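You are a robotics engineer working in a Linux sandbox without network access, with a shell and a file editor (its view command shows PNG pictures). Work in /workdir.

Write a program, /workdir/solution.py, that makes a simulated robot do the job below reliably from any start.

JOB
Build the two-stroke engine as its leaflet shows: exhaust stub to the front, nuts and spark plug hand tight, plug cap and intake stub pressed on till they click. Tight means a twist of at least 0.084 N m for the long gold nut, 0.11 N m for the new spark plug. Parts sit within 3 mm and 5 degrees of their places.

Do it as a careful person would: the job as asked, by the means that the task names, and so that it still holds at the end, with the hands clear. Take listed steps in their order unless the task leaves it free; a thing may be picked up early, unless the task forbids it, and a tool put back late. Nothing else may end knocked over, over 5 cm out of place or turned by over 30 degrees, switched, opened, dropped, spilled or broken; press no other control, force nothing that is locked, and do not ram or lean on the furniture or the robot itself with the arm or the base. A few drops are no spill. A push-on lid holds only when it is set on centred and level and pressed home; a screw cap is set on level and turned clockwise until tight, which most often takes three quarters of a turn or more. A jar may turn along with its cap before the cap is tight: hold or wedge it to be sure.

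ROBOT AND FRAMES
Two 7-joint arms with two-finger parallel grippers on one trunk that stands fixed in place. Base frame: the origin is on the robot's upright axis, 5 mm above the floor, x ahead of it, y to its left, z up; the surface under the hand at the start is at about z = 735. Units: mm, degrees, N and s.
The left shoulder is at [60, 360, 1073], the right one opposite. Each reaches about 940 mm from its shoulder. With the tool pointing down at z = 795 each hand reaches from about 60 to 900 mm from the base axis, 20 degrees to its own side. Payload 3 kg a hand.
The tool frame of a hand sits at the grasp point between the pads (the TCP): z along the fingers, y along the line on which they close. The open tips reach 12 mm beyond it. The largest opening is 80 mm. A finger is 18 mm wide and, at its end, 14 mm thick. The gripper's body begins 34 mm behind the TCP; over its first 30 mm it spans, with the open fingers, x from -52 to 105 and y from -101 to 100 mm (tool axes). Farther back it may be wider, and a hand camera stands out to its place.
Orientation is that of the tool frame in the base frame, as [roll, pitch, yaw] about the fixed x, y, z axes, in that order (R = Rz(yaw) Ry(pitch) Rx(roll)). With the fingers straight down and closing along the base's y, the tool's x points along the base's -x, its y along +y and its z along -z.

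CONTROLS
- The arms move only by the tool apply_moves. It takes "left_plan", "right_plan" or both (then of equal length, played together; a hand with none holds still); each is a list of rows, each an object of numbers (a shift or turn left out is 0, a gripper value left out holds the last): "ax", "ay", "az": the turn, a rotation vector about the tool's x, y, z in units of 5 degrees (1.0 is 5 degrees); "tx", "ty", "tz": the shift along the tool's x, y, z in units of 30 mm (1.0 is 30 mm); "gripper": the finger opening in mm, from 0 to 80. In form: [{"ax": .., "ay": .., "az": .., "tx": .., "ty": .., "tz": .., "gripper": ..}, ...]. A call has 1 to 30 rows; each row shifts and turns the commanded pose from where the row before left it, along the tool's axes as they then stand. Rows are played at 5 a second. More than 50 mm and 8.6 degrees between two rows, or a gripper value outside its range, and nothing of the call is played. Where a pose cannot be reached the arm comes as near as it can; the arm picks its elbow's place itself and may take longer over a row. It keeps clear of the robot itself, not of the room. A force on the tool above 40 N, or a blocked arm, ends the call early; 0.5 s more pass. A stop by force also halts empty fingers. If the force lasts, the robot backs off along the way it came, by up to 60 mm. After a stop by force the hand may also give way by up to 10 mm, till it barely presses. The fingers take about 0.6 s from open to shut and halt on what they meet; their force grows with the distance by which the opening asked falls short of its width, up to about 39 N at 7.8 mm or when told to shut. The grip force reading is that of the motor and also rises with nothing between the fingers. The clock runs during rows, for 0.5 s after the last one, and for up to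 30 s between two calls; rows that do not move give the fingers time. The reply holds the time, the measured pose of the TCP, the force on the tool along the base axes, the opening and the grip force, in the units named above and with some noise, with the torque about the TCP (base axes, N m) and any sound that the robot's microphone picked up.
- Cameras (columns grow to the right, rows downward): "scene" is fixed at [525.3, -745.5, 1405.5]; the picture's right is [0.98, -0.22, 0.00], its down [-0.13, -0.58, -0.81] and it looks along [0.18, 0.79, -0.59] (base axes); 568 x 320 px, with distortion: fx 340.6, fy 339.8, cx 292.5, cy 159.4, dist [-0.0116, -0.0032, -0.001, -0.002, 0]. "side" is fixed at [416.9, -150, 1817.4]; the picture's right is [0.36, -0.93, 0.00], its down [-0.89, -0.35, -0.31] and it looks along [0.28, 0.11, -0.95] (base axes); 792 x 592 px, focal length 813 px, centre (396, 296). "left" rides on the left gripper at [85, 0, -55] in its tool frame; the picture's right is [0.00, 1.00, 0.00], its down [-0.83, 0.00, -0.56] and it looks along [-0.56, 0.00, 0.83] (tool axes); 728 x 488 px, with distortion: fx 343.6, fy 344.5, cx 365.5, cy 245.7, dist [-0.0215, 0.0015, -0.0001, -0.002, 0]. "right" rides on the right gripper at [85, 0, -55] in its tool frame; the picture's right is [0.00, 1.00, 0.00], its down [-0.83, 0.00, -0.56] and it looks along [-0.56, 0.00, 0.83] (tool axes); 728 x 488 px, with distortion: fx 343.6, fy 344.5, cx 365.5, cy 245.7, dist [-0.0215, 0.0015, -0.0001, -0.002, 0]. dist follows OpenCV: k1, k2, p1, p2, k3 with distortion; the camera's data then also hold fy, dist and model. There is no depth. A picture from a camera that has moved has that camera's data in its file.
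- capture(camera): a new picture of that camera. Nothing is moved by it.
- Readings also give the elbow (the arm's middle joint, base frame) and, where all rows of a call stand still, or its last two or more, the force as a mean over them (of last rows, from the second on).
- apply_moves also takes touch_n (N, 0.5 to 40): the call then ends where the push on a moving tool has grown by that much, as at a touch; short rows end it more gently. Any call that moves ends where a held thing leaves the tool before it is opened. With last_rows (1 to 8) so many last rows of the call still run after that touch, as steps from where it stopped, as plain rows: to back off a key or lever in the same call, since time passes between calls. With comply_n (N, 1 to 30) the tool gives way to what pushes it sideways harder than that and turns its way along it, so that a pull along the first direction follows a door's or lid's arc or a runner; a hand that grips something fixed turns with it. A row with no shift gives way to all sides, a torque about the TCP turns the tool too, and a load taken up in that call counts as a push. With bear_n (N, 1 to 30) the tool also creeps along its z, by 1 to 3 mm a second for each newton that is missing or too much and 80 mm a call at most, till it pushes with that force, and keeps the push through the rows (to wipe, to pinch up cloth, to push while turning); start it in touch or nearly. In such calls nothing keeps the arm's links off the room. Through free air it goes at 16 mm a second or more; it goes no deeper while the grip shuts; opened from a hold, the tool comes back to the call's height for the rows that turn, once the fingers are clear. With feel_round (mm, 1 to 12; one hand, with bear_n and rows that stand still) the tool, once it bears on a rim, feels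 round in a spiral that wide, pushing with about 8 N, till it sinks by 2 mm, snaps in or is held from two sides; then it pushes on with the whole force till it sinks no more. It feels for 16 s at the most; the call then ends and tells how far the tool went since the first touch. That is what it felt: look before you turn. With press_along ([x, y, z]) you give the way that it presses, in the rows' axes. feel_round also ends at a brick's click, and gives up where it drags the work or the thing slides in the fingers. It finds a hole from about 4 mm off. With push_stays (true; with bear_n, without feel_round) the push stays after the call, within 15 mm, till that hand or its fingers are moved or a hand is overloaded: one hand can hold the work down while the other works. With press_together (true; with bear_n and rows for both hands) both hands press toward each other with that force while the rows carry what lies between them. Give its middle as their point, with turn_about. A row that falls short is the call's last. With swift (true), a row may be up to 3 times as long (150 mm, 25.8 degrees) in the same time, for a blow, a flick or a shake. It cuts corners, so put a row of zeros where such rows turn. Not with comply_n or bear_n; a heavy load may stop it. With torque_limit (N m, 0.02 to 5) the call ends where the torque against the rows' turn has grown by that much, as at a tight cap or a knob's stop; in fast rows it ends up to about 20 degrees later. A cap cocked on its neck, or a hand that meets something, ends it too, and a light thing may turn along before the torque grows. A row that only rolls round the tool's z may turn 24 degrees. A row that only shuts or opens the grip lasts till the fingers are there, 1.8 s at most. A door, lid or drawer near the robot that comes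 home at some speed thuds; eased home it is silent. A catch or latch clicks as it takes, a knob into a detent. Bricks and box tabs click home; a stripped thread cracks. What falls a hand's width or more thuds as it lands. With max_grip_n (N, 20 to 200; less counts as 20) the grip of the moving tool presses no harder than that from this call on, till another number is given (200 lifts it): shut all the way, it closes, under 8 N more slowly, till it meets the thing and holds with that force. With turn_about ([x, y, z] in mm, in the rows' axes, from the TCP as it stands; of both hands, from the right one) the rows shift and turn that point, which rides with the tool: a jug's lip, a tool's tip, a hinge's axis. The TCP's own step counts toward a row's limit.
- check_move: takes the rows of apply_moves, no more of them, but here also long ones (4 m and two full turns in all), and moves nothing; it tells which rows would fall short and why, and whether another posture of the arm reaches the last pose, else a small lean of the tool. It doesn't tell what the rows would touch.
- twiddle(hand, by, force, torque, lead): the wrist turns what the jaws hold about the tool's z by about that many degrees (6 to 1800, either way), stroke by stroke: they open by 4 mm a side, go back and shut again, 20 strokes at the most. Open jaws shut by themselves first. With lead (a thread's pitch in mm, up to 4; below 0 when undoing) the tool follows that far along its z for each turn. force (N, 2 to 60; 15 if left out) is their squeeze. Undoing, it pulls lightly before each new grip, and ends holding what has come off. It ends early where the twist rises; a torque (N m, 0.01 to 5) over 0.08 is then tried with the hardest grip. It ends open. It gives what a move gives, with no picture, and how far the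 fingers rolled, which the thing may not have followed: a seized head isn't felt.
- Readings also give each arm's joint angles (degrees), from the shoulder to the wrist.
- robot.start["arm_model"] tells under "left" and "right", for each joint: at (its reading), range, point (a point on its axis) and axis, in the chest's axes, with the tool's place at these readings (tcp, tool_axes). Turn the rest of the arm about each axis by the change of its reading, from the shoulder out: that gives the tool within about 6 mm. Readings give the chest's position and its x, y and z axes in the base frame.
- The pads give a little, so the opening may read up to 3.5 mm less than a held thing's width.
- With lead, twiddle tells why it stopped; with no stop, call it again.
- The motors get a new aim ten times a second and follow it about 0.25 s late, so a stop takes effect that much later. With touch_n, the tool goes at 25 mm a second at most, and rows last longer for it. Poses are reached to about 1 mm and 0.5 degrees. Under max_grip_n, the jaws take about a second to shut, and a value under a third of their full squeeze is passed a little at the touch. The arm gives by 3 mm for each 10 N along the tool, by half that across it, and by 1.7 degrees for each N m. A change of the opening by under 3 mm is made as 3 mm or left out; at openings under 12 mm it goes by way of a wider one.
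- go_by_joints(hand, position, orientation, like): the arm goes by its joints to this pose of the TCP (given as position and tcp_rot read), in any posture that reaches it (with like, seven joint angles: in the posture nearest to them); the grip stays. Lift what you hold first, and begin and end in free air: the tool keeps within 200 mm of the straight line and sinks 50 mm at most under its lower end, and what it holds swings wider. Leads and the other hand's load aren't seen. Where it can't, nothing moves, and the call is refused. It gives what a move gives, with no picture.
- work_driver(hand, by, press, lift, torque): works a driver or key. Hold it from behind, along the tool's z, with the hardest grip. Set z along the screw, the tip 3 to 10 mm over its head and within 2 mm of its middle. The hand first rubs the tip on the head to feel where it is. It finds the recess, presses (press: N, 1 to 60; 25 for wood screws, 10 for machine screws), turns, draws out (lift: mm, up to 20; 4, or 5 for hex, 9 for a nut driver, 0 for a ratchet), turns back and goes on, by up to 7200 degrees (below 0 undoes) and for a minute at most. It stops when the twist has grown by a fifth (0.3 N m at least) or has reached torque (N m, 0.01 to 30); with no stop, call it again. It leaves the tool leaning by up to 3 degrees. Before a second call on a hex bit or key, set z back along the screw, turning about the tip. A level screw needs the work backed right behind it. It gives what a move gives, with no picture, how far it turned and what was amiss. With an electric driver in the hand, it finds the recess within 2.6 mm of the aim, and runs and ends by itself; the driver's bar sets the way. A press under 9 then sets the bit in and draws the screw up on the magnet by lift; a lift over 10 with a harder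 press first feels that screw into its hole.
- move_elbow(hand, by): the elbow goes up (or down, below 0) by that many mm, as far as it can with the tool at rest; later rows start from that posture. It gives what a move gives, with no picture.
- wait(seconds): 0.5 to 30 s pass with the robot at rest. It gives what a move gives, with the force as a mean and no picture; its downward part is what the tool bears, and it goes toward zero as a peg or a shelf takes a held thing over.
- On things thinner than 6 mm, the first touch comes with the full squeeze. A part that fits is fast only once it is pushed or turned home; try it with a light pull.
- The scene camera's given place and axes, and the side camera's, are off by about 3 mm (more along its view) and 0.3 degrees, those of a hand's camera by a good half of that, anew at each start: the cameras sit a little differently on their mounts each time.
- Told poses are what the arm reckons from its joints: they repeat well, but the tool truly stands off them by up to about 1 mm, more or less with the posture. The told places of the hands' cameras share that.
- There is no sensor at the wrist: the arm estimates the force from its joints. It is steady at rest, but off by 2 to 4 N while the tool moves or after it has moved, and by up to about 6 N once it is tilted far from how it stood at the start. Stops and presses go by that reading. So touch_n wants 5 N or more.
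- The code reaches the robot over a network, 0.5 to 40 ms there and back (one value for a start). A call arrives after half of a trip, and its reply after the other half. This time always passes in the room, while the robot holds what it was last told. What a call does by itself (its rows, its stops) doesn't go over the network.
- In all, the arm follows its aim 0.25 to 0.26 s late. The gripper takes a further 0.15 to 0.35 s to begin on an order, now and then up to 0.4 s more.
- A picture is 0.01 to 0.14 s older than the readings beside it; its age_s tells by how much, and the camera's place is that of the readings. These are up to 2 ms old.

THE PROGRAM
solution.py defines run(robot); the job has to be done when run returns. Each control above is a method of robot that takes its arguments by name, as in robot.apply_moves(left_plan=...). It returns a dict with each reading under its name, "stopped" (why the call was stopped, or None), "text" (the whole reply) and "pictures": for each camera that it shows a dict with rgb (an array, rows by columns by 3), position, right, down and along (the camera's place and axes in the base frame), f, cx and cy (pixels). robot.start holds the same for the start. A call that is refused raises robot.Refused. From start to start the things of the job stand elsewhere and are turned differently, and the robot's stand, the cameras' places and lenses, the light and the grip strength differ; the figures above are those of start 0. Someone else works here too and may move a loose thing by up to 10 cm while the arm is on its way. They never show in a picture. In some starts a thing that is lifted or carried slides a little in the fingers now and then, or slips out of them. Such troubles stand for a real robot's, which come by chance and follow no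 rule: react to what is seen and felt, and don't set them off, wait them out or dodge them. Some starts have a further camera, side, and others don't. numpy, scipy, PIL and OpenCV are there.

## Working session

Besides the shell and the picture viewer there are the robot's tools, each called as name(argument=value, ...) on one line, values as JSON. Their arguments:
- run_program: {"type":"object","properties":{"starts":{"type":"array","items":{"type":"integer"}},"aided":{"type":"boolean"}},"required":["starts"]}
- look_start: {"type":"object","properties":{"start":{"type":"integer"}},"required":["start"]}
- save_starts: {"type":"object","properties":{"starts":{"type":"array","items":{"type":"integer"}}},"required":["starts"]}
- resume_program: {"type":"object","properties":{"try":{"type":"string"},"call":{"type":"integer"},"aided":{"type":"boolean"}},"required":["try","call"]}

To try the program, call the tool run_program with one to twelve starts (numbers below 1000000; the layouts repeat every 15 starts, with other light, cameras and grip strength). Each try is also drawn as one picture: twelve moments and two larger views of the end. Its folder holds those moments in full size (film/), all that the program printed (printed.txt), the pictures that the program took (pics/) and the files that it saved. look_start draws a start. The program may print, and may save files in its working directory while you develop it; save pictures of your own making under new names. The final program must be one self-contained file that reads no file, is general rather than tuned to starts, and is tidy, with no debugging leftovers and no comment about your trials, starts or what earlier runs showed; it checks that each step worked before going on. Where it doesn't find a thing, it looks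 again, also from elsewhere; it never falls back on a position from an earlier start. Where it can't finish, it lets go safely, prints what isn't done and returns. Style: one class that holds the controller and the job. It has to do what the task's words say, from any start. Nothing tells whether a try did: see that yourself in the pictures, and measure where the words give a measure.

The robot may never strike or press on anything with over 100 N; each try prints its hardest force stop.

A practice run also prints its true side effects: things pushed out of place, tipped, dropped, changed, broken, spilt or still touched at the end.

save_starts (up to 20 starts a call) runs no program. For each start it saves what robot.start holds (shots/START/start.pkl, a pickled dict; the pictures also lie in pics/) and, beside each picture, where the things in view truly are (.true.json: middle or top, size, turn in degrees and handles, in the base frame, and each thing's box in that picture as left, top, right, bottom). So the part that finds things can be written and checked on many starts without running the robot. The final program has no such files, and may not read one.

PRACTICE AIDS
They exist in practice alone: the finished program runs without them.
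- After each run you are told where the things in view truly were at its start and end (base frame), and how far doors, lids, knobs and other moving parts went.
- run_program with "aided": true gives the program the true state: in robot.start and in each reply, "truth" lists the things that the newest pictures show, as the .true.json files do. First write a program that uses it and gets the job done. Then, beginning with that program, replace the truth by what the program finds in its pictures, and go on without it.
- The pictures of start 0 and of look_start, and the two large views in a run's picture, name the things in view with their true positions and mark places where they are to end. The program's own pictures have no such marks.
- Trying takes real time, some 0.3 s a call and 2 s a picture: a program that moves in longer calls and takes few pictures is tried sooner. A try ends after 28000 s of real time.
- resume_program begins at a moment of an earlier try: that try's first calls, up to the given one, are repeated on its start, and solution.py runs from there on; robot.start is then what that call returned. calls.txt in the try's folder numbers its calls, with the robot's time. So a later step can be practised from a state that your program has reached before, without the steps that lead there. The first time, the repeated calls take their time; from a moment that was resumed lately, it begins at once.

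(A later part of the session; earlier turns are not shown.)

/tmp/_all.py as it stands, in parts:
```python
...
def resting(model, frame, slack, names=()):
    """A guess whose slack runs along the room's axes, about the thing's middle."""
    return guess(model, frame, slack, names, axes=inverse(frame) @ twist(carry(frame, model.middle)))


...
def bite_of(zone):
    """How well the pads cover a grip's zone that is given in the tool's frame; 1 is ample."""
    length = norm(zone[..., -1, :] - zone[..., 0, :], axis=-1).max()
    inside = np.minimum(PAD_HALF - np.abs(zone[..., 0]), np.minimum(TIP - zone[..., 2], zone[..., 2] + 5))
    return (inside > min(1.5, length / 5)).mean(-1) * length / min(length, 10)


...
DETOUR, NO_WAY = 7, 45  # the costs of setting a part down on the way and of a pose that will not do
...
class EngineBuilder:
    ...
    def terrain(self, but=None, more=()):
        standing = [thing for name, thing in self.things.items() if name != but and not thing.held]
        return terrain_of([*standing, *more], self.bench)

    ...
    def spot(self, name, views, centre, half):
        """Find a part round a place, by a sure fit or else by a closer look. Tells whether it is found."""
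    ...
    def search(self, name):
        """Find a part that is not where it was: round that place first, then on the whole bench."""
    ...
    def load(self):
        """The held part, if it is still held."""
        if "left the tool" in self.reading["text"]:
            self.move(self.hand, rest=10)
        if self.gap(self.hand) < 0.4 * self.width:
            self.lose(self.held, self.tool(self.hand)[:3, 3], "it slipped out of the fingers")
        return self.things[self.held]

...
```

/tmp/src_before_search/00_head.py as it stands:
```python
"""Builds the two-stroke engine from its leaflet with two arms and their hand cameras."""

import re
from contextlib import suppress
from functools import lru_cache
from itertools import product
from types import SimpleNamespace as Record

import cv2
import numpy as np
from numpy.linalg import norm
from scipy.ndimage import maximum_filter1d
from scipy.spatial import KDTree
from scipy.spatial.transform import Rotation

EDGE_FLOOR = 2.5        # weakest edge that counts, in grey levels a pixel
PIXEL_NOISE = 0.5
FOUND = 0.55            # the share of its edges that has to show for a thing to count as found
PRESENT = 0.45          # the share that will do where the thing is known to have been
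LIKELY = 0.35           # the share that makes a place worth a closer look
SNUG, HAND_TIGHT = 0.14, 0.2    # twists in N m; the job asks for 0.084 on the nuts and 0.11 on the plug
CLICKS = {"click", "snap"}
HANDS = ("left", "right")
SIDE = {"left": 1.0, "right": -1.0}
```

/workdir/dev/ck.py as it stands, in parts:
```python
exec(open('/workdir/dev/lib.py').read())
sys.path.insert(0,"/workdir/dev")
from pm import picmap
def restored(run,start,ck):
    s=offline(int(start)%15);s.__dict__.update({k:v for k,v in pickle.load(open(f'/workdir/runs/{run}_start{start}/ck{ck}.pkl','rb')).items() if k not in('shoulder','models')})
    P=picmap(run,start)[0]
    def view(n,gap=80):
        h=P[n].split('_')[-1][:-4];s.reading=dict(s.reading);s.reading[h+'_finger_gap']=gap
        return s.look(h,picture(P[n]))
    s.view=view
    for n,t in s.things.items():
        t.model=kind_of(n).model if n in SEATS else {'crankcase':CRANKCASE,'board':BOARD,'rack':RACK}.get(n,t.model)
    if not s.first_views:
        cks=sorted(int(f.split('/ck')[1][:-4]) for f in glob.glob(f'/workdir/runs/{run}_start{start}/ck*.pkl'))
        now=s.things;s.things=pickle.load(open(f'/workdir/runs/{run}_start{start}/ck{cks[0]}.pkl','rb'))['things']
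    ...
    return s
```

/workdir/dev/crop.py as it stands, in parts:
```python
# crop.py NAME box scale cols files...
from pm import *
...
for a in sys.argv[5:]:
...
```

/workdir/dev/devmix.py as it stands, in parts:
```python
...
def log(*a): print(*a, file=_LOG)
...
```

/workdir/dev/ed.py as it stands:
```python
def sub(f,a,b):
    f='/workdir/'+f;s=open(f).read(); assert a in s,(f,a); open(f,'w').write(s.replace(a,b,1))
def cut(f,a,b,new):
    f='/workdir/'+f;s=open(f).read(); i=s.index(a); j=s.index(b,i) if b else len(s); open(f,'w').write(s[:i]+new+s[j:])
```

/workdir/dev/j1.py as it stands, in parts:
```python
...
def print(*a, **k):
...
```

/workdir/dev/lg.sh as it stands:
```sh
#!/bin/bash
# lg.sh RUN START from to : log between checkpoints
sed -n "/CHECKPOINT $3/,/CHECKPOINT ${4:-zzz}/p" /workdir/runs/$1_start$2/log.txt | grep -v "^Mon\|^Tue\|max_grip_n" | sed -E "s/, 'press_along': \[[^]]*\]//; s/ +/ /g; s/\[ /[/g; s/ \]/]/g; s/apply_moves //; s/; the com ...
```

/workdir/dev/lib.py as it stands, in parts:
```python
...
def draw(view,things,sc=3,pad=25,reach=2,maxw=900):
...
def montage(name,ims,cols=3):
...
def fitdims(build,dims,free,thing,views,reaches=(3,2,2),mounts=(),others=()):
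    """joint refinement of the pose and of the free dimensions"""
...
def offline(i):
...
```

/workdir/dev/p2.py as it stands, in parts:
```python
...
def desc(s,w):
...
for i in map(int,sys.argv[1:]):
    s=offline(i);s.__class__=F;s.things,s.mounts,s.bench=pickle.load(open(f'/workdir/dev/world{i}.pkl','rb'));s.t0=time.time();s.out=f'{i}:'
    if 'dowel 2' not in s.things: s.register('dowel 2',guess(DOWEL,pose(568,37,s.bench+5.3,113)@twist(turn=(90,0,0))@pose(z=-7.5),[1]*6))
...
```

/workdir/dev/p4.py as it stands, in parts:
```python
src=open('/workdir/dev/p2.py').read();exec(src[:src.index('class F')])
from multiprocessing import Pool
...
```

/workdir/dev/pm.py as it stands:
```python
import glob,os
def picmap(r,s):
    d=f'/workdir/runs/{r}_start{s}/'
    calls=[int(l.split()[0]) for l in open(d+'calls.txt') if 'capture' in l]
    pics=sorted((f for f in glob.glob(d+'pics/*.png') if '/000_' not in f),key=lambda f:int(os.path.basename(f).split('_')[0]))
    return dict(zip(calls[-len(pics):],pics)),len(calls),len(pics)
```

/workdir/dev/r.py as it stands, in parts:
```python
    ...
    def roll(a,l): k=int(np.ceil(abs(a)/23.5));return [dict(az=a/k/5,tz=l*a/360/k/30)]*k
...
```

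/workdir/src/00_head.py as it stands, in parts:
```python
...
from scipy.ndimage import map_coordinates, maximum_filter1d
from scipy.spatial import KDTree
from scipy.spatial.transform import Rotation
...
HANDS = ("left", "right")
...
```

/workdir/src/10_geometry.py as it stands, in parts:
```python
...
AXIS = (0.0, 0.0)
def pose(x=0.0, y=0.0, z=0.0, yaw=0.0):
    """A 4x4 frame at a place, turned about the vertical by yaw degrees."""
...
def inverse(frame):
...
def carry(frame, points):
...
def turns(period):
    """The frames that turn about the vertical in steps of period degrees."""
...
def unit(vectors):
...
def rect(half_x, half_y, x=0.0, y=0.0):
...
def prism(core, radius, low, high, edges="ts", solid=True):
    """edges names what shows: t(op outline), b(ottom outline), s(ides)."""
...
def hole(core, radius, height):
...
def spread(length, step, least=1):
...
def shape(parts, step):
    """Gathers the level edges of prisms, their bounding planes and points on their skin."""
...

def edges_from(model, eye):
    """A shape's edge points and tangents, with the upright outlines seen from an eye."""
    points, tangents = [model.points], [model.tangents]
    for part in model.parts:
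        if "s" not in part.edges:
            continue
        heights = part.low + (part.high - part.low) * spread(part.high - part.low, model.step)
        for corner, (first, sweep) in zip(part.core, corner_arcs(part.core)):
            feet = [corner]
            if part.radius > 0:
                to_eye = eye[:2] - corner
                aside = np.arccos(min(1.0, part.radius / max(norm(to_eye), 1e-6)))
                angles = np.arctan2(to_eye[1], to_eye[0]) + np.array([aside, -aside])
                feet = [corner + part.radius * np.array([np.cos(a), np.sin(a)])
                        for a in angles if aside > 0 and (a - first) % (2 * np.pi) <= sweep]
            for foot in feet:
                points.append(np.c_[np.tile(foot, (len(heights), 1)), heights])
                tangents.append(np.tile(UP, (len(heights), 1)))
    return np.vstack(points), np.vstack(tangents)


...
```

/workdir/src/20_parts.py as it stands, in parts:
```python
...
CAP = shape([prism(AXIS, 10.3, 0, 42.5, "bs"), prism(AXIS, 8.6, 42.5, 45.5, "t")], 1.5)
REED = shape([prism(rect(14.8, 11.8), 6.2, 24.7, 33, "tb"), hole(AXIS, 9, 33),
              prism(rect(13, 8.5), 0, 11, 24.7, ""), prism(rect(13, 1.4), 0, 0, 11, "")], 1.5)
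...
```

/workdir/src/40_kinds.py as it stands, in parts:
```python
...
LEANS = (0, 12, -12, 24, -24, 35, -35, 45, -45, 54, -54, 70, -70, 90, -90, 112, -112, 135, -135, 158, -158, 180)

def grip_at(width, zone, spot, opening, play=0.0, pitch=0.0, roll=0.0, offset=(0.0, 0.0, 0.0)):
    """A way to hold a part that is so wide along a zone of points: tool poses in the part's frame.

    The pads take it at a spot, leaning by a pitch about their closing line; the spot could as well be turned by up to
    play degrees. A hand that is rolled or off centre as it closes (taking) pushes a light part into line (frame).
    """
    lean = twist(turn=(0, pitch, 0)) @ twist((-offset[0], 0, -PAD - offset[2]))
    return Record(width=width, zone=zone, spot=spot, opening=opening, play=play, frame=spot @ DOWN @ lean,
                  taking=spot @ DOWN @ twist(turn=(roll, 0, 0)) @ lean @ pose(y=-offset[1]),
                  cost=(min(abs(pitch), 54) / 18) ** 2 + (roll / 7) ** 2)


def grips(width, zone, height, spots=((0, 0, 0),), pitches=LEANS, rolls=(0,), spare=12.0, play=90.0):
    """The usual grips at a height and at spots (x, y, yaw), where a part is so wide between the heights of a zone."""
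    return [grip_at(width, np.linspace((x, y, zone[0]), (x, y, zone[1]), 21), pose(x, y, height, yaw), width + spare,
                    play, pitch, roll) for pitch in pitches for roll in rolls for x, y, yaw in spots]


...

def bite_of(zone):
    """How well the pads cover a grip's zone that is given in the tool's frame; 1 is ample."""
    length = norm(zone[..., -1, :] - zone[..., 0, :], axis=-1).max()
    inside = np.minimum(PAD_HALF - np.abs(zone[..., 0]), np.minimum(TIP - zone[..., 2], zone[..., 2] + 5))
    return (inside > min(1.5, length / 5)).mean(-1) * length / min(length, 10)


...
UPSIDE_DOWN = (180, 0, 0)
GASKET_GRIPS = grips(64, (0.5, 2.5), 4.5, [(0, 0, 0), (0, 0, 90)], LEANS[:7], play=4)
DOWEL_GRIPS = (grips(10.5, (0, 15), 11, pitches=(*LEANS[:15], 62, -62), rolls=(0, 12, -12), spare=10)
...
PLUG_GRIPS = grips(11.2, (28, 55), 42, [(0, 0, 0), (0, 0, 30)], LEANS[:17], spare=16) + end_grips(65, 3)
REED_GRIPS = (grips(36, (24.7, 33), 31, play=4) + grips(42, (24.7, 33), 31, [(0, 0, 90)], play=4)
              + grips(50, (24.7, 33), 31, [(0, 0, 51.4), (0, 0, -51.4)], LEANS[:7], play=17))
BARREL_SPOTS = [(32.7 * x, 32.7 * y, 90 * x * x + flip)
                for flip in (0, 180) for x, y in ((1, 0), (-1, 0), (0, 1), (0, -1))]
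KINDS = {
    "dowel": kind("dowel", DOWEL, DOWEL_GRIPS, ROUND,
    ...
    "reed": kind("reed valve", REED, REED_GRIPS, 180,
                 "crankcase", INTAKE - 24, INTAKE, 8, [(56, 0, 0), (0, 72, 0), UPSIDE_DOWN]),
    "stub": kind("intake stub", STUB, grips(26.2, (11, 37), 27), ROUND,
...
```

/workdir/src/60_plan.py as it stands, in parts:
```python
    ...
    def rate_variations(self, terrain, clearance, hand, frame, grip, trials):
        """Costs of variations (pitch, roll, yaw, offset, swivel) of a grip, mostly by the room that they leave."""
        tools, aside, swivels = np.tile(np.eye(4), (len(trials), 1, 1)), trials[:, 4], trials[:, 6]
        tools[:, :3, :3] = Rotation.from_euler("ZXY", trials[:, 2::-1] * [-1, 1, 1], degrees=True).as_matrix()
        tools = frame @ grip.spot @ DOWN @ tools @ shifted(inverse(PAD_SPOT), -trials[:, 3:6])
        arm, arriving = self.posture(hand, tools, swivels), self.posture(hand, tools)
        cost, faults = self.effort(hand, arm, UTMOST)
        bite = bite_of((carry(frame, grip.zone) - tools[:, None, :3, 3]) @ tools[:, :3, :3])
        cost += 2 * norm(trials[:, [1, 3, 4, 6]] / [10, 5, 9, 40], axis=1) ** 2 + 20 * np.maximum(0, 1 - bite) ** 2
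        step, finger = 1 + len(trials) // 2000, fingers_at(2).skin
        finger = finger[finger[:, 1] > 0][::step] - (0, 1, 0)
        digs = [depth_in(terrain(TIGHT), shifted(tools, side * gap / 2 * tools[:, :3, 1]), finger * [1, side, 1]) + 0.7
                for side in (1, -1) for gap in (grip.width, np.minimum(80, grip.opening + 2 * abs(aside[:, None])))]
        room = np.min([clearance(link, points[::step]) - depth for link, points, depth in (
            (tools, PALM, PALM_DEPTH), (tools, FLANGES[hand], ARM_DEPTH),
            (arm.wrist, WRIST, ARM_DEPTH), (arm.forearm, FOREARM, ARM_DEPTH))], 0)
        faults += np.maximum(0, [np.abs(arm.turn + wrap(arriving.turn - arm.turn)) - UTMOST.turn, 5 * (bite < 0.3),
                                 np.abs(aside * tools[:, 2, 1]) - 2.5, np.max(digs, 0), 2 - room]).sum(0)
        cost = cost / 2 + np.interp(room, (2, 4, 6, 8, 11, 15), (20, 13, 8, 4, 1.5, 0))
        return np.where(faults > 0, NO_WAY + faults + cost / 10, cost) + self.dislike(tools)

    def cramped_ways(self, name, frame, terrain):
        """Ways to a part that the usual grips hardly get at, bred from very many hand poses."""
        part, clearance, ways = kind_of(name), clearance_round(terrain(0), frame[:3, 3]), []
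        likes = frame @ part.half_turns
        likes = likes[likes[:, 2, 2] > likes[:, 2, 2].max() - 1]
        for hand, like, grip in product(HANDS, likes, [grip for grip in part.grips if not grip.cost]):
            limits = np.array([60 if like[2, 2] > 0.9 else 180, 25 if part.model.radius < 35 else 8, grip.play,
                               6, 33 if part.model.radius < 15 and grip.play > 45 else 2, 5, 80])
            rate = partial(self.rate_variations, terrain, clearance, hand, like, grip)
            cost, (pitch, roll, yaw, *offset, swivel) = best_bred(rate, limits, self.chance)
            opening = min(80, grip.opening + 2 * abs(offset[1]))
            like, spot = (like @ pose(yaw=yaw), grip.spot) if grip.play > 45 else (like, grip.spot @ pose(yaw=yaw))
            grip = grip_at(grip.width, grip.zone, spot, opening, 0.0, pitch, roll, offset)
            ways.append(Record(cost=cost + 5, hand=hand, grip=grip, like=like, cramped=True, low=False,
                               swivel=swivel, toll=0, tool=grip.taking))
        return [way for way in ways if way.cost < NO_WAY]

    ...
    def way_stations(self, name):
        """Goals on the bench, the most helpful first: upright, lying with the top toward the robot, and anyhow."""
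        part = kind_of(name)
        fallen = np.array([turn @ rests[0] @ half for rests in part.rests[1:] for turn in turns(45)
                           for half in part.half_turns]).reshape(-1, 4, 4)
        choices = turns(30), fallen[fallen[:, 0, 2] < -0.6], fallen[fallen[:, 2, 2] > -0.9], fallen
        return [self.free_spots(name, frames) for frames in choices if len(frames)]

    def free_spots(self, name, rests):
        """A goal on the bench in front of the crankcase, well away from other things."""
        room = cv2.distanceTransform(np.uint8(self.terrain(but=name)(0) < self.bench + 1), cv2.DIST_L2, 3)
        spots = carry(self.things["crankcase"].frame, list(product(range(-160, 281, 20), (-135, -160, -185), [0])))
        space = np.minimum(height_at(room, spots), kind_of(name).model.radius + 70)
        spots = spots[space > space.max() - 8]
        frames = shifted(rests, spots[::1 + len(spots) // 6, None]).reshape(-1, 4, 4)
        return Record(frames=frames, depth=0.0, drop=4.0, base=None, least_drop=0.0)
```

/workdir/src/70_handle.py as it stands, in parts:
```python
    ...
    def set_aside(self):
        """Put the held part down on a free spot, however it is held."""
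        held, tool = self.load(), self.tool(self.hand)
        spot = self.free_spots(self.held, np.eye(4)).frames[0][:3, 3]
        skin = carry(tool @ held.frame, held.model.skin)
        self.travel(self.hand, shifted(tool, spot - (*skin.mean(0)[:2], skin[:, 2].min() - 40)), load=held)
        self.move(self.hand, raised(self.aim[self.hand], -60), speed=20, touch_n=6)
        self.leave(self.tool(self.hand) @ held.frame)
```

```bash
cd /workdir && W=150 dev/lg.sh 032 112 reed stub | grep -v "joints\|TOUCH" | head -40; W=150 dev/lg.sh 032 101 reed stub | grep -v "joints\|TOUCH" | head -20
```

```text
CHECKPOINT reed call 610 clock 1820.2
PLAN reed left c11 det1 tilt 24 grip 24 w36 yaw -163 turn 64 span 697 open 48 0s
 at [750.14 275.16 743.9] yaw 16.85 tilt 0.02 score 0.91 n 499 turn err 0.3
 hold #628 [12.37 -0.07 -33.05] r[0.02 -24.06 -0.07] 0.86/132 firm 35.3
 hold #634 [12.37 -0.09 -33.05] r[0.03 -24.05 -0.11] 0.77/132 firm 35.3
 hold #637 [12.36 -0.1 -33.06] r[0.03 -24.04 -0.12] 0.80/133 firm 35.3
 line_up ([-40. -185. 0.] r[0. -0. 47.37], drop 0.0)
 lower True 8.0 [-0.32 -0.04 0.54] r[-0.09 -0.14 0.01]
PLAN reed right c2 det0 tilt 24 grip 24 w36 yaw -30 turn 76 span 612 open 48 0s
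 at [428.7 206.55 743.9] yaw 150.05 tilt 0.06 score 0.89 n 469 
 hold #660 [-19.16 -0.29 -34.18] r[-4.99 35.24 -13.51] 0.92/117 LOOSE 35.3
 hold #664 [-19.15 1.24 -34.17] r[-5. 35.23 -13.5] 0.90/116 firm 35.3
 hold #670 [-19.13 0.02 -34.15] r[-4.99 35.23 -13.49] 0.90/116 firm 35.3
 hold #673 [-19.12 -1.27 -34.13] r[-4.97 35.23 -13.48] 0.89/119 firm 35.3
 hold #676 [-19.12 -1.55 -34.13] r[-4.98 35.23 -13.47] 0.90/119 firm 35.3
 line_up ([82.54 0.26 46.44] r[-0. -0. 179.8], drop 1.1)
 #679 right {bear_n: 9, feel_round: 3} p[637.1, 120.2, 841.8] F[3.4, -0.5, 0.6] gap 35.3/32.7 the right tool went since the first touch: [-1.7, -3.5, 
 #681 right {bear_n: 9, feel_round: 3} p[637.6, 121.0, 841.4] F[-0.1, -0.3, -1.2] gap 35.3/32.6 the right tool went since the first touch: [0.4, 0.7, 
 lower False 6.0 [-2.96 1.02 12.29] r[0.24 0.87 -0.69]
 hold #683 [-19.06 1.09 -34.06] r[-4.98 35.22 -13.45] 0.91/115 firm 35.3
 hold #686 [-19.02 3.26 -34.04] r[-4.95 35.18 -13.42] 0.89/115 firm 35.3
 hold #694 [-19. 2.8 -34.03] r[-4.88 35.16 -13.42] 0.88/115 firm 35.3
 line_up ([82.7 0.24 46.62] r[-0. 0. 179.86], drop 1.2)
 #697 right {bear_n: 9, feel_round: 3} p[643.5, 126.4, 845.6] F[5.1, 0.4, 7.8] gap 35.3/32.9 the right tool went since the first touch: [0.6, 0.6, -0.
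 lower False 6.0 [0.93 -2.06 16.54] r[-0.26 -0.27 -0.37]
 hold #699 [-19.05 -1.39 -34.11] r[-4.89 35.14 -13.4] 0.92/118 firm 35.3
 hold #703 [-19.08 -2.41 -34.12] r[-4.87 35.18 -13.41] 0.95/122 firm 35.3
 hold #709 [-19.1 -1.83 -34.13] r[-4.86 35.2 -13.41] 0.94/120 firm 35.3
 line_up ([82.58 -0.13 46.33] r[-0. -0. 179.8], drop 1.2)
 #712 right {bear_n: 9, feel_round: 3} p[637.3, 119.6, 841.6] F[5.6, 2.3, 1.0] gap 35.3/32.7 the right tool went since the first touch: [-0.5, -3.5, -
 #714 right {bear_n: 9, feel_round: 3} p[636.9, 119.4, 841.7] F[2.0, 0.3, 0.7] gap 35.3/33.6 the right tool went since the first touch: [-0.5, -0.2, 0
 lower False 6.0 [-3.58 -0.28 12.81] r[-2.12 -0.17 -0.66]
 hold #716 [-19.13 -1.63 -34.15] r[-4.82 35.22 -13.41] 0.96/120 firm 35.3
 hold #720 [-19.17 -2.08 -34.17] r[-4.84 35.26 -13.39] 0.93/121 firm 35.3
 hold #723 [-19.18 -1.04 -34.16] r[-4.83 35.29 -13.38] 0.89/119 firm 35.3
 hold #730 [-19.17 -0.63 -34.15] r[-4.83 35.3 -13.36] 0.86/118 firm 35.3
 line_up ([-140. -185. 0.] r[-0. -0. 167.37], drop 0.0)
 lower True 8.0 [0.62 0.89 -3.05] r[0.17 -0.13 -0.1]
PLAN reed right c1 det0 tilt 24 grip 24 w36 yaw -90 turn 13 span 614 open 48 0s
 at [405.38 306.8 743.72] yaw 103.57 tilt 0.00 score 0.30 n 495 
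CHECKPOINT reed call 670 clock 1923.6
PLAN reed right c2 det0 tilt 24 grip 24 w36 yaw -90 turn 75 span 661 open 48 0s
 at [772.59 -463.27 731.71] yaw 90.60 tilt 0.05 score 0.95 n 479 
 hold #683 [-12.08 -0.29 -33.67] r[0.01 24.03 0.05] 0.92/125 firm 35.0
 hold #689 [-12.03 -0.29 -33.68] r[0.01 23.93 0.1] 0.89/125 firm 35.0
 hold #692 [-11.98 -0.28 -33.68] r[0.01 23.85 0.12] 0.90/125 firm 35.0
 line_up ([82.01 -0.29 46.61] r[-0. -0. 179.99], drop 3.8)
 lower True 6.0 [0.3 0.26 2.08] r[-0.02 -0.45 -0.12]
 guide #698 h -0.2 [81.03 -0.29 45.81] r[0.1 0.56 -0.12] 0.96/168
CHECKPOINT stub call 698 clock 1963.6
```

```bash
cd /workdir/dev && cat h3.py; python3 -c "
from pm import picmap
print([k for k in sorted(picmap('032',112)[0]) if 640<k<675])"; python3 crop.py a "(165,180,565,480)" 1.1 3 032:112:628,656,660,670 032:101:683,692
```

```text
exec(open('/workdir/dev/h0.py').read())
from multiprocessing import Pool
s=offline(0)
def job(g):
    out=[];s.held=g.name;s.load=lambda:s.things[g.name]
    v=hview(g,g.checks[0]);s.register(g.name,guess(kind_of(g.name).model,g.prior,np.ones(6),held=True,axes=inverse(g.prior)@plumb_in(v.tool)))
    for c in g.checks:
        s.look=lambda h:hview(g,c);t0=time.time();b=s.load().frame;s.check_hold();t=s.load()
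        if t.slack[0]==1 or t.merit<.55:
            d=t.frame@inverse(b);out.append((f'{g.id}#{c.call} {g.name} {"WIDE" if t.slack[0]==1 else "kept"} {t.merit:.2f} was {c.score} {(carry(d,(0,0,7))-(0,0,7)).round(0)} {rotvec(d).round(0)} {time.time()-t0:.0f}s',tile(g,c,t.frame,150)))
    return out
with Pool(2) as p: R=sum(p.map(job,[g for g in G if min(c.score for c in g.checks)<.7],2),[])
for r in R:
    if 'WIDE' in r[0]: print(r[0])
print([' '.join(r[0].split()[:2]) for r in R if 'kept' in r[0]])
montage('a',[r[1] for r in R if 'WIDE' in r[0]],9)
[651, 654, 656, 660, 664, 670, 673]
```

View /workdir/view/a.png

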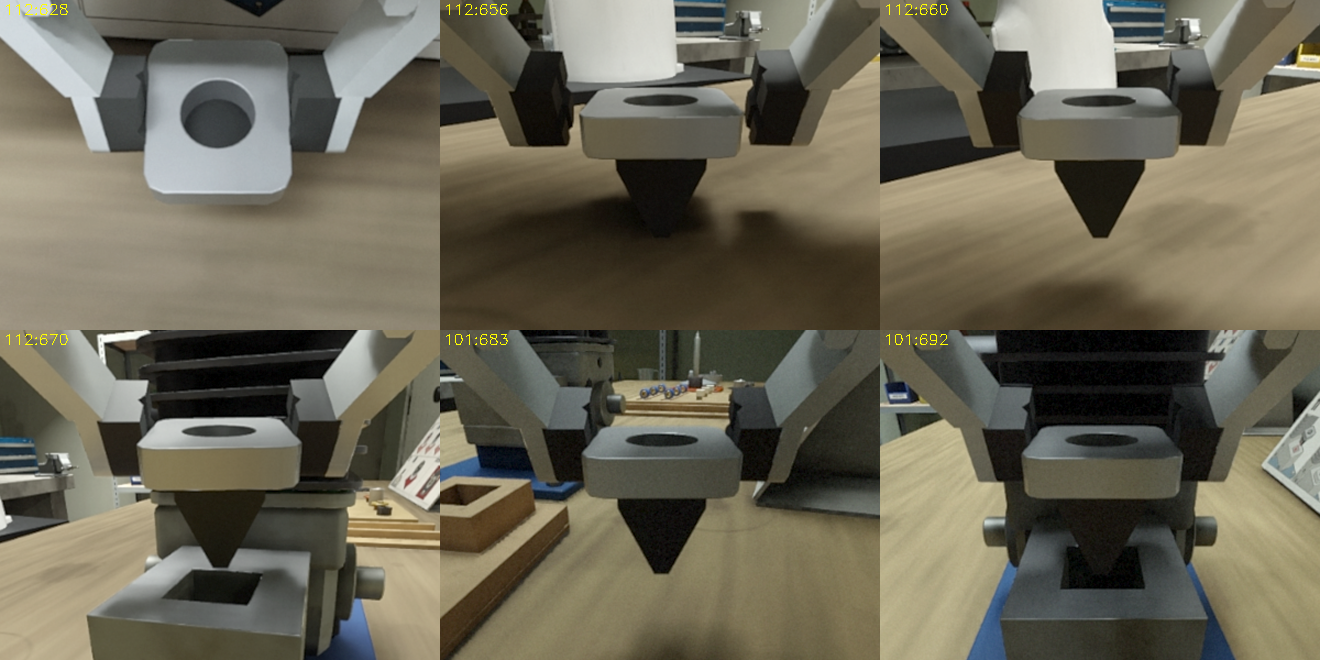

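```bash
cd /workdir && cp -r src old/src_before_033 && python3 - <<'E'
exec(open('dev/ed.py').read())
sub('src/10_geometry.py','''def edges_from(model, eye):''','''def with_taper(model, foot, top, height):
    """A shape with a further solid that widens from an outline at its foot to one at a height."""
    foot, top = np.c_[foot, np.zeros(len(foot))], np.c_[top, np.full(len(top), height)]
    model.solids.append(ConvexHull(np.vstack([foot, top])).equations * [1, 1, 1, -1])
    for start, end in [*zip(foot, top), *zip(foot, np.roll(foot, 1, 0))]:
        shares = spread(norm(end - start), model.step)[:, None]
        model.points = np.vstack([model.points, start + shares * (end - start)])
        model.tangents = np.vstack([model.tangents, unit(shares * (end - start))])
    return model


def edges_from(model, eye):''')
sub('src/00_head.py','import KDTree','import ConvexHull, KDTree')
E
cat > dev/r1.py <<'E'
exec(open('/workdir/dev/ck.py').read())
def build(d): return with_taper(shape([prism(rect(d.a, d.b), d.r, d.lo, d.hi, "tbs"), hole(AXIS, d.h, d.hi),prism(rect(d.x, d.y), 0, d.k, d.lo, "s")], 1.5),rect(d.x,d.f),rect(d.x,d.y),d.k)
ims=[]
for st,ck,calls,fr in ((112,610,(651,654,656),pose(428.7,206.55,743.9,150.05)),(110,678,(706,709,711),pose(498.28,177.4,744.97,150.2)),(130,54,(62,64,66),pose(867.7,-24.38,739.32,-164.71))):
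    s=restored('032',st,ck);s.things.pop('reed');P=picmap('032',st)[0];calls=[c for c in P if calls[0]-2<=c<=calls[-1]];V=[s.view(c,48 if st!=130 else 66) for c in calls]
    D=dict(a=14.8,b=11.8,r=6.2,lo=24.7,hi=33,h=9,x=13,y=11,k=21,f=1.8)
    t=resting(build(Record(**D)),fr,[2,2,.2,.5,.5,2],('reed',))
    fitdims(build,D,list(D),t,V,(4,3,2)); ims+=[draw(v,[t],sc=3,maxw=400) for v in V[-2:]]
montage('a',ims,3)
E
python3 dev/r1.py
```

```text
{'a': 15.1, 'b': 11.93, 'r': 5.94, 'lo': 24.13, 'hi': 32.7, 'h': 9.19, 'x': 12.68, 'y': 10.94, 'k': 18.59, 'f': 2.07}
[428.34 206.72 744.16] yaw 149.97 tilt 0.37 score 0.91 n 585
{'a': 14.83, 'b': 11.97, 'r': 6.08, 'lo': 32.07, 'hi': 32.07, 'h': 9.39, 'x': 13.0, 'y': 11.0, 'k': 21.0, 'f': 1.8}
[497.42 177.61 745.37] yaw 150.22 tilt 1.53 score 0.87 n 794
{'a': 14.72, 'b': 11.78, 'r': 6.25, 'lo': 32.57, 'hi': 32.59, 'h': 9.3, 'x': 13.0, 'y': 11.0, 'k': 21.0, 'f': 1.8}
[867.49 -24.84 739.44] yaw -164.70 tilt 0.96 score 0.87 n 1092
```

View /workdir/view/a.png

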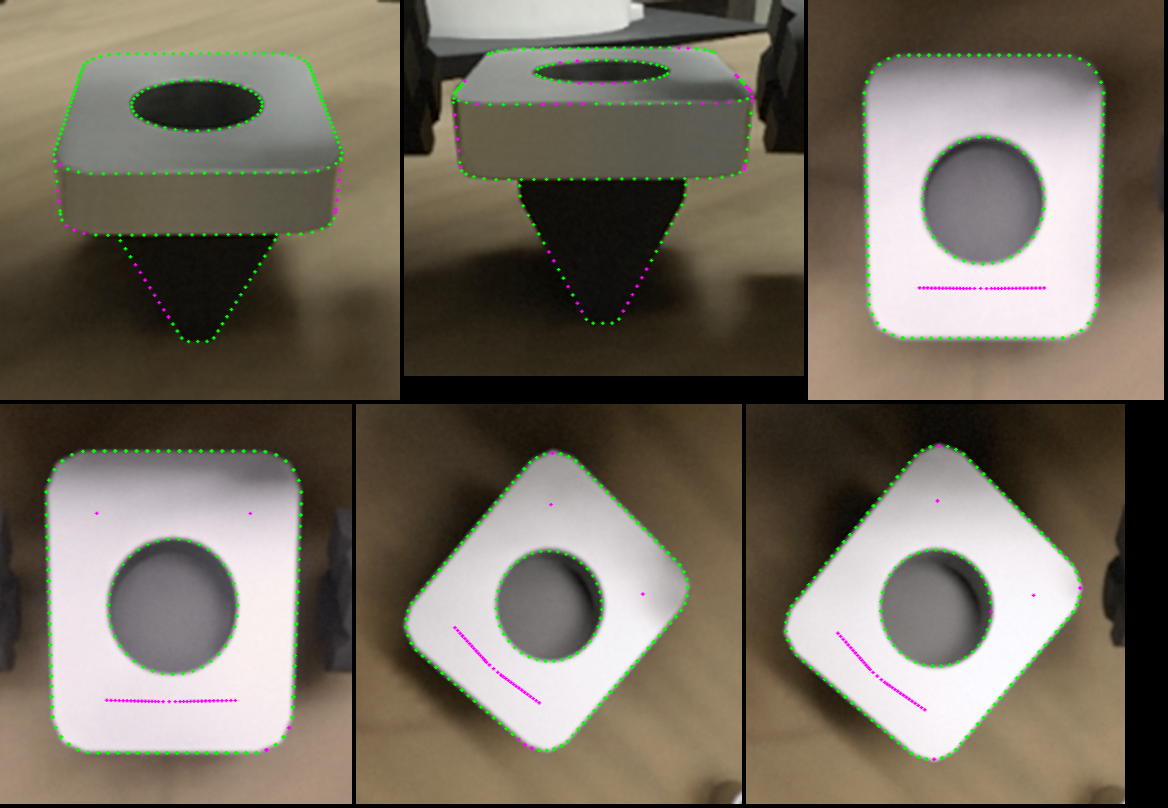

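```bash
cd /workdir && python3 - <<'E'
import re,glob
for d in sorted(glob.glob('/workdir/runs/03[12]_start*')):
    cur=None;out=[]
    for l in open(d+'/log.txt'):
        l=re.sub(r' +',' ',l.strip())
        if l.startswith('PLAN'):
            cur=l.split()[1]
            if cur=='reed' and 'None' not in l: pl=' '.join(l.split()[4:10])+' C'*('CRAMPED' in l)
        if cur=='reed':
            if l.startswith('hold'): h=re.search(r'r\[.*?\]',l)[0]+l.split()[-2][0]
            if l.startswith('lower True 8'): out.append(f'{pl} {h} {l[15:]}')
        if l.startswith('PRINT The reed'): out.append('<'+' '.join(l.split()[-3:])+'>'+(pl if 'close' in l else ''))
    if out: print(d[-12:],' | '.join(out[:6]))
E
```

```text
s/031_start0 det1 tilt 31 grip 28 w50 C r[-16.18 -25.42 63.56]f [ 0.09 -0.04 1.43] r[-0.15 -0.08 0.47] | <close on it.>det1 tilt 0 grip 0 w42 | det1 tilt 44 grip 12 w42 r[ -9.23 9.43 -89.79]f [-0.18 0.65 -0.41] r[-0.18 0.04 0.05]
/031_start12 det1 tilt 24 grip 24 w36 r[ 0.01 -24.05 -0.07]f [-0.07 -0.85 0.2 ] r[-0.09 0.25 0.07] | <of the fingers.> | det1 tilt 21 grip 35 w42 r[-27.53 26.68 -87.14]f [0.75 0.91 0.03] r[ 0.31 -0.14 0.04]
/031_start14 <of the fingers.>
/031_start42 det1 tilt 14 grip 14 w50 C r[ 8.93 -11.85 -48.31]f [-0.75 0.09 -0.29] r[ 0.12 0.07 -0.01]
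032_start104 <at its place.> | det2 tilt 9 grip 65 w42 C r[-50.77 52.15 -75.37]f [-0.3 -2.18 1.02] r[ 0.37 0.18 -0.05] | <at its place.> | det1 tilt 56 grip 0 w42 r[ 0.19 -0.22 -90.04]f [ 0.29 0.3 -0.03] r[-0.24 0.08 0.16]
032_start105 det1 tilt 30 grip 27 w50 C r[-12.92 -24.46 64.31]f [ 0.48 -0.7 2.45] r[-0.2 0.2 0.09] | <at its place.> | det1 tilt 44 grip 12 w42 r[ -9.4 9.23 -89.22]f [-0.46 0.3 0.46] r[0.03 0.15 0.18]
032_start108 det1 tilt 24 grip 24 w50 C r[ 9.15 22.74 43.58]f [-0.1 -0.28 -0.2 ] r[-0.25 -0.15 -0.18] | <at its place.> | det1 tilt 44 grip 12 w42 r[ -9.58 9.73 -89.67]f [ 0.15 -0.3 -0.4 ] r[ 0.1 -0.19 -0.1 ]
032_start110 det1 tilt 0 grip 0 w42 r[ 0.14 -0.12 -90.01]f [0.42 0.4 0.13] r[ 0.27 -0.08 -0.31] | <of the fingers.> | <get at it.> | <get at it.> | <get at it.> | <get at it.>
032_start112 det1 tilt 24 grip 24 w36 r[ 0.03 -24.04 -0.12]f [-0.32 -0.04 0.54] r[-0.09 -0.14 0.01] | det0 tilt 24 grip 24 w36 r[ -4.83 35.3 -13.36]f [ 0.62 0.89 -3.05] r[ 0.17 -0.13 -0.1 ] | det0 tilt 24 grip 24 w36 r[12.84 33.74 44.37]f [-0.48 -0.39 -2.17] r[-0.22 -0.14 -0.23] | <close on it.>det0 tilt 24 grip 24 w36 | det1 tilt 56 grip 0 w42 r[ 0.36 0.04 -90.14]f [-0.67 -0.3 -0.12] r[-0.09 0.05 0.16]
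032_start114 det1 tilt 0 grip 0 w50 r[ 0.02 0.01 51.26]f [-0.04 -0.32 0.05] r[-0.06 -0.06 -0.04]
032_start115 <of the fingers.> | <close on it.>det1 tilt 47 grip 47 w50 C | det1 tilt 38 grip 36 w50 C r[-14.27 -28.5 56.8 ]f [ 0.38 -0.59 2.75] r[-0.1 -0.24 -0.25] | <at its place.> | det1 tilt 32 grip 24 w42 r[-18.92 18.65 -88.46]f [0.05 0.3 0. ] r[-0.15 0.08 -0.11]
032_start130 <close on it.>det1 tilt 44 grip 44 w50 C | <get at it.> | <get at it.>
```

```bash
cd /workdir && python3 - <<'E'
exec(open('dev/ed.py').read())
cut('src/20_parts.py','REED = shape','STUB = ','''REED = shape([prism(rect(14.9, 11.85), 6.1, 24.5, 33, "tb"), hole(AXIS, 9.1, 33),
              prism(rect(12.8, 11), 0, 18.8, 24.5, "s"), prism(rect(12.8, 6.5), 0, 9.6, 18.8, ""),
              prism(rect(12.8, 2), 0, 0, 9.6, "")], 1.5)
REED = with_taper(REED, rect(12.8, 2), rect(12.8, 11), 18.8)
''')
sub('src/60_plan.py','''        bite = bite_of((carry(frame, grip.zone) - tools[:, None, :3, 3]) @ tools[:, :3, :3])
''','''        zones = [carry(frame, grip.zone + grip.spot[:3, 1] * side * grip.width * (grip.play < 45)) for side in (0.5, -0.5)]
        bite = np.min([bite_of((zone - tools[:, None, :3, 3]) @ tools[:, :3, :3]) for zone in zones], 0)
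''')
E
cat dev/p2.py | head -30; cat > dev/p5.py <<'E'
src=open('/workdir/dev/p2.py').read();exec(src[:src.index('class F')])
from multiprocessing import Pool
def job(a):
    i,dz,seed=a;s=offline(i);s.things,s.mounts,s.bench=pickle.load(open(f'/workdir/dev/world{i}.pkl','rb'));n=s.cur='reed';s.things[n].model=REED
    for h in HANDS: s.shoulder[h]=s.shoulder[h]-[0,0,dz]
    s.chance=np.random.default_rng(seed);t=time.time()
    W=sorted(s.cramped_ways(n,s.things[n].frame,s.terrain(n)),key=lambda w:w.cost)
    return f'{a} {time.time()-t:.0f}s\n'+'\n'.join('   '+desc(s,w)+str([carry(inverse(w.grip.taking),p).round() for p in ((18.5,15.5,29),(18.5,-15.5,29),(0,0,29))]) for w in W[:3])
with Pool(2) as p: print('\n'.join(p.map(job,eval(sys.argv[1]))))
E
python3 dev/p5.py "[(10,0,1),(10,-15,2)]"
```

```text
exec(open('/workdir/dev/lib.py').read())
def desc(s,w):
    f=w.like@w.tool;a=s.posture(w.hand,f,w.swivel);T=s.terrain(s.cur)
    m=[max([m for m in range(14) if s.overlaps(T,w.hand,f,[w.grip.opening],(1,m,m),w.swivel)[k]<0.01],default=-1) for k in (1,2)]
    d=inverse(w.grip.frame)@w.grip.taking
    return f'{w.hand[0].upper()} c{w.cost:.0f} tilt{180-tilt_of(f):.0f} m{m} turn{a.turn:.0f} swivel{w.swivel:.0f} q5={a.roll:.0f} bend{a.bend:.0f} span{a.span:.0f} w{w.grip.width} open{w.grip.opening:.0f} roll{np.degrees(f[2,1]):.0f} bite{bite_of(carry(inverse(w.tool),w.grip.zone)):.1f}'
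class F(EngineBuilder):
    def take(s,n,w):
        s.cur=n;s.w=w
        if w.cost>6: s.out+=f'\n    {n} {desc(s,w)} {time.time()-s.t0:.0f}s'
    def put(s,g):
        b=s.best_setting(s.terrain(s.cur),s.w.hand,g,s.w.grip.frame,s.w.grip.width)
        s.things[s.cur].frame=b.frame
        if not g.base: s.out+=f' {s.cur}->bench tilt {tilt_of(b.frame):.0f}'
        return True
    def confirm(s,n): return 0
    def work_in(s,n): pass
    def screw_down(s,n):
        s.things[n].frame=raised(s.things[n].frame,-6)
        if not s.plan(n,s.things[n].frame,grips=kind_of(n).grips[:1]): s.out+=f' [{n} NO SCREW]'
    def persist(s,step,n,tries=1):
        try: step(n)
        except Setback as e: s.out+=f'\n    [{n} {e}]';s.things[n].frame=s.seat_of(n).frames[0]
for i in map(int,sys.argv[1:]):
    s=offline(i);s.__class__=F;s.things,s.mounts,s.bench=pickle.load(open(f'/workdir/dev/world{i}.pkl','rb'));s.t0=time.time();s.out=f'{i}:'
    if 'dowel 2' not in s.things: s.register('dowel 2',guess(DOWEL,pose(568,37,s.bench+5.3,113)@twist(turn=(90,0,0))@pose(z=-7.5),[1]*6))
    s.clear_the_engine()
    for n in SEATS: s.install(n)
    print(s.out,f'| {time.time()-s.t0:.0f}s',flush=True)
(10, 0, 1) 32s
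   R c9 tilt42 m[10, 13] turn-158 swivel-0 q5=49 bend37 span717 w50 open66 roll-6 bite1.0[array([-18.,  -2., -10.]), array([ -5., -25.,   5.]), array([-0., -2.,  6.])]
   R c11 tilt34 m[13, 9] turn101 swivel45 q5=62 bend30 span713 w36 open52 roll-8 bite1.0[array([-16.,  15.,  -8.]), array([-20., -16.,  -5.]), array([-3., -2.,  4.])]
   R c12 tilt37 m[6, 5] turn16 swivel3 q5=34 bend37 span717 w50 open66 roll2 bite0.9[array([-17.,  -3.,  23.]), array([ -1., -26.,   9.]), array([ 3., -2.,  8.])]
(10, -15, 2) 30s
   R c10 tilt43 m[9, 13] turn-158 swivel3 q5=45 bend33 span717 w50 open66 roll-4 bite1.0[array([-19.,  -1.,  -9.]), array([ -6., -25.,   5.]), array([-1., -2.,  7.])]
   R c12 tilt34 m[13, 9] turn102 swivel48 q5=64 bend31 span715 w36 open52 roll-9 bite1.0[array([-15.,  15.,  -6.]), array([-19., -16.,  -3.]), array([-2., -2.,  6.])]
   R c15 tilt37 m[7, 3] turn14 swivel15 q5=20 bend35 span717 w50 open65 roll1 bite0.6[array([-19.,  -3.,  24.]), array([ -3., -26.,  11.]), array([ 0., -2., 10.])]
```

```bash
cd /workdir && python3 - <<'E'
exec(open('dev/ed.py').read())
K='src/40_kinds.py'
sub(K,'''def grip_at(width, zone, spot, opening, play=0.0, pitch=0.0, roll=0.0, offset=(0.0, 0.0, 0.0)):''','''def grip_at(width, zone, spot, opening, play=0.0, pitch=0.0, roll=0.0, offset=(0.0, 0.0, 0.0), risk=0):''')
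sub(K,'''                  cost=(min(abs(pitch), 54) / 18) ** 2 + (roll / 7) ** 2)''','''                  plain=pitch == roll == 0, cost=(min(abs(pitch), 54) / 18) ** 2 + (roll / 7) ** 2 + risk)''')
sub(K,'spare=12.0, play=90.0):','spare=12.0, play=90.0, risk=0):')
sub(K,'play, pitch, roll) for pitch','play, pitch, roll, risk=risk) for pitch')
sub(K,'''GASKET_GRIPS = grips(64, (0.5, 2.5), 4.5, [(0, 0, 0), (0, 0, 90)], LEANS[:7], play=4)''','''GASKET_GRIPS = (grips(64, (0.5, 2.5), 4.5, [(0, 0, 0), (0, 0, 90)], LEANS[:7], play=4)
                + grips(13, (0.5, 2.5), 4.5, wall_spots(25.5)[::2], LEANS[:7], play=4, risk=4))''')
cut(K,'REED_GRIPS = ','KINDS = {','''REED_GRIPS = (grips(36, (24.7, 33), 31, play=8) + grips(42, (24.7, 33), 31, [(0, 0, 90)], play=8)
              + grips(50, (24.7, 33), 31, [(0, 0, 51.4), (0, 0, -51.4)], LEANS[:7], play=10, risk=8)
              + grips(25.6, (6, 20), 12, [(0, 0, 90)], (128, -128, 140, -140, 150, -150, 180)))
''')
sub(K,'BARREL_SPOTS','wall_spots(32.7)')
sub(K,'''def bite_of(zone):''','''def wall_spots(radius):
    """The spots for grips that have one finger in a part's bore."""
    return [(radius * x, radius * y, 90 * x * x + flip)
            for flip in (0, 180) for x, y in ((1, 0), (-1, 0), (0, 1), (0, -1))]


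def bite_of(zone):''')
sub(K,'[(56, 0, 0), (0, 72, 0), UPSIDE_DOWN]','[(56.5, 0, 0), (0, 71.5, 0), (82, 0, 0), UPSIDE_DOWN]')
P='src/60_plan.py'
sub(P,'if not grip.cost]','if grip.plain]')
sub(P,'''            grip = grip_at(grip.width, grip.zone, spot, opening, 0.0, pitch, roll, offset)
            ways.append(Record(cost=cost + 5, hand=hand, grip=grip, like=like, cramped=True, low=False,
                               swivel=swivel, toll=0, tool=grip.taking))
        return [way for way in ways if way.cost < NO_WAY]''','''            varied = grip_at(grip.width, grip.zone, spot, opening, 0.0, pitch, roll, offset)
            if cost + 5 < NO_WAY:
                ways.append(Record(cost=cost + 5 + grip.cost, hand=hand, grip=varied, like=like, cramped=True,
                                   low=False, swivel=swivel, toll=0, tool=varied.taking))
        return ways''')
sub(P,'''        """Goals on the bench, the most helpful first: upright, lying with the top toward the robot, and anyhow."""''','''        """Goals on the bench, the best first: upright, lying top to the robot, lying, tipped out, and anyhow."""''')
sub(P,'''        choices = turns(30), fallen[fallen[:, 0, 2] < -0.6], fallen[fallen[:, 2, 2] > -0.9], fallen
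        return [self.free_spots(name, frames) for frames in choices if len(frames)]

    def free_spots(self, name, rests):''','''        lying = fallen[fallen[:, 2, 2] > -0.9]
        choices = (turns(30), 4), (lying[lying[:, 0, 2] < -0.6], 4), (lying, 4), (lying, 28), (fallen, 4)
        return [self.free_spots(name, frames, drop) for frames, drop in choices if len(frames)]

    def free_spots(self, name, rests, drop):''')
sub(P,'depth=0.0, drop=4.0, base=None','depth=0.0, drop=drop, base=None')
H='src/70_handle.py'
sub(H,'self.free_spots(self.held, np.eye(4))','self.free_spots(self.held, np.eye(4), 0)')
E
grep -n "goal.depth" src/70_handle.py
```

```text
134:            arrived = self.travel(self.hand, raised(setting.frame, goal.depth + 16) @ inverse(held.frame), load=held,
135:                                  descent=goal.depth + 16 - setting.drop)
143:                self.centre(raised(setting.frame, goal.depth + 4))
183:        enough = max(2.0, min(goal.depth - 2.2, goal.drop + 6 if part.slides_down else 6)) if goal.base else 8.0
188:            if self.lower(setting.frame, (max(goal.depth - 7, last), last), max(enough, last + 1.5)):
193:            self.rise(goal.depth + 16 - self.height_over(setting.frame), speed=40)
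```

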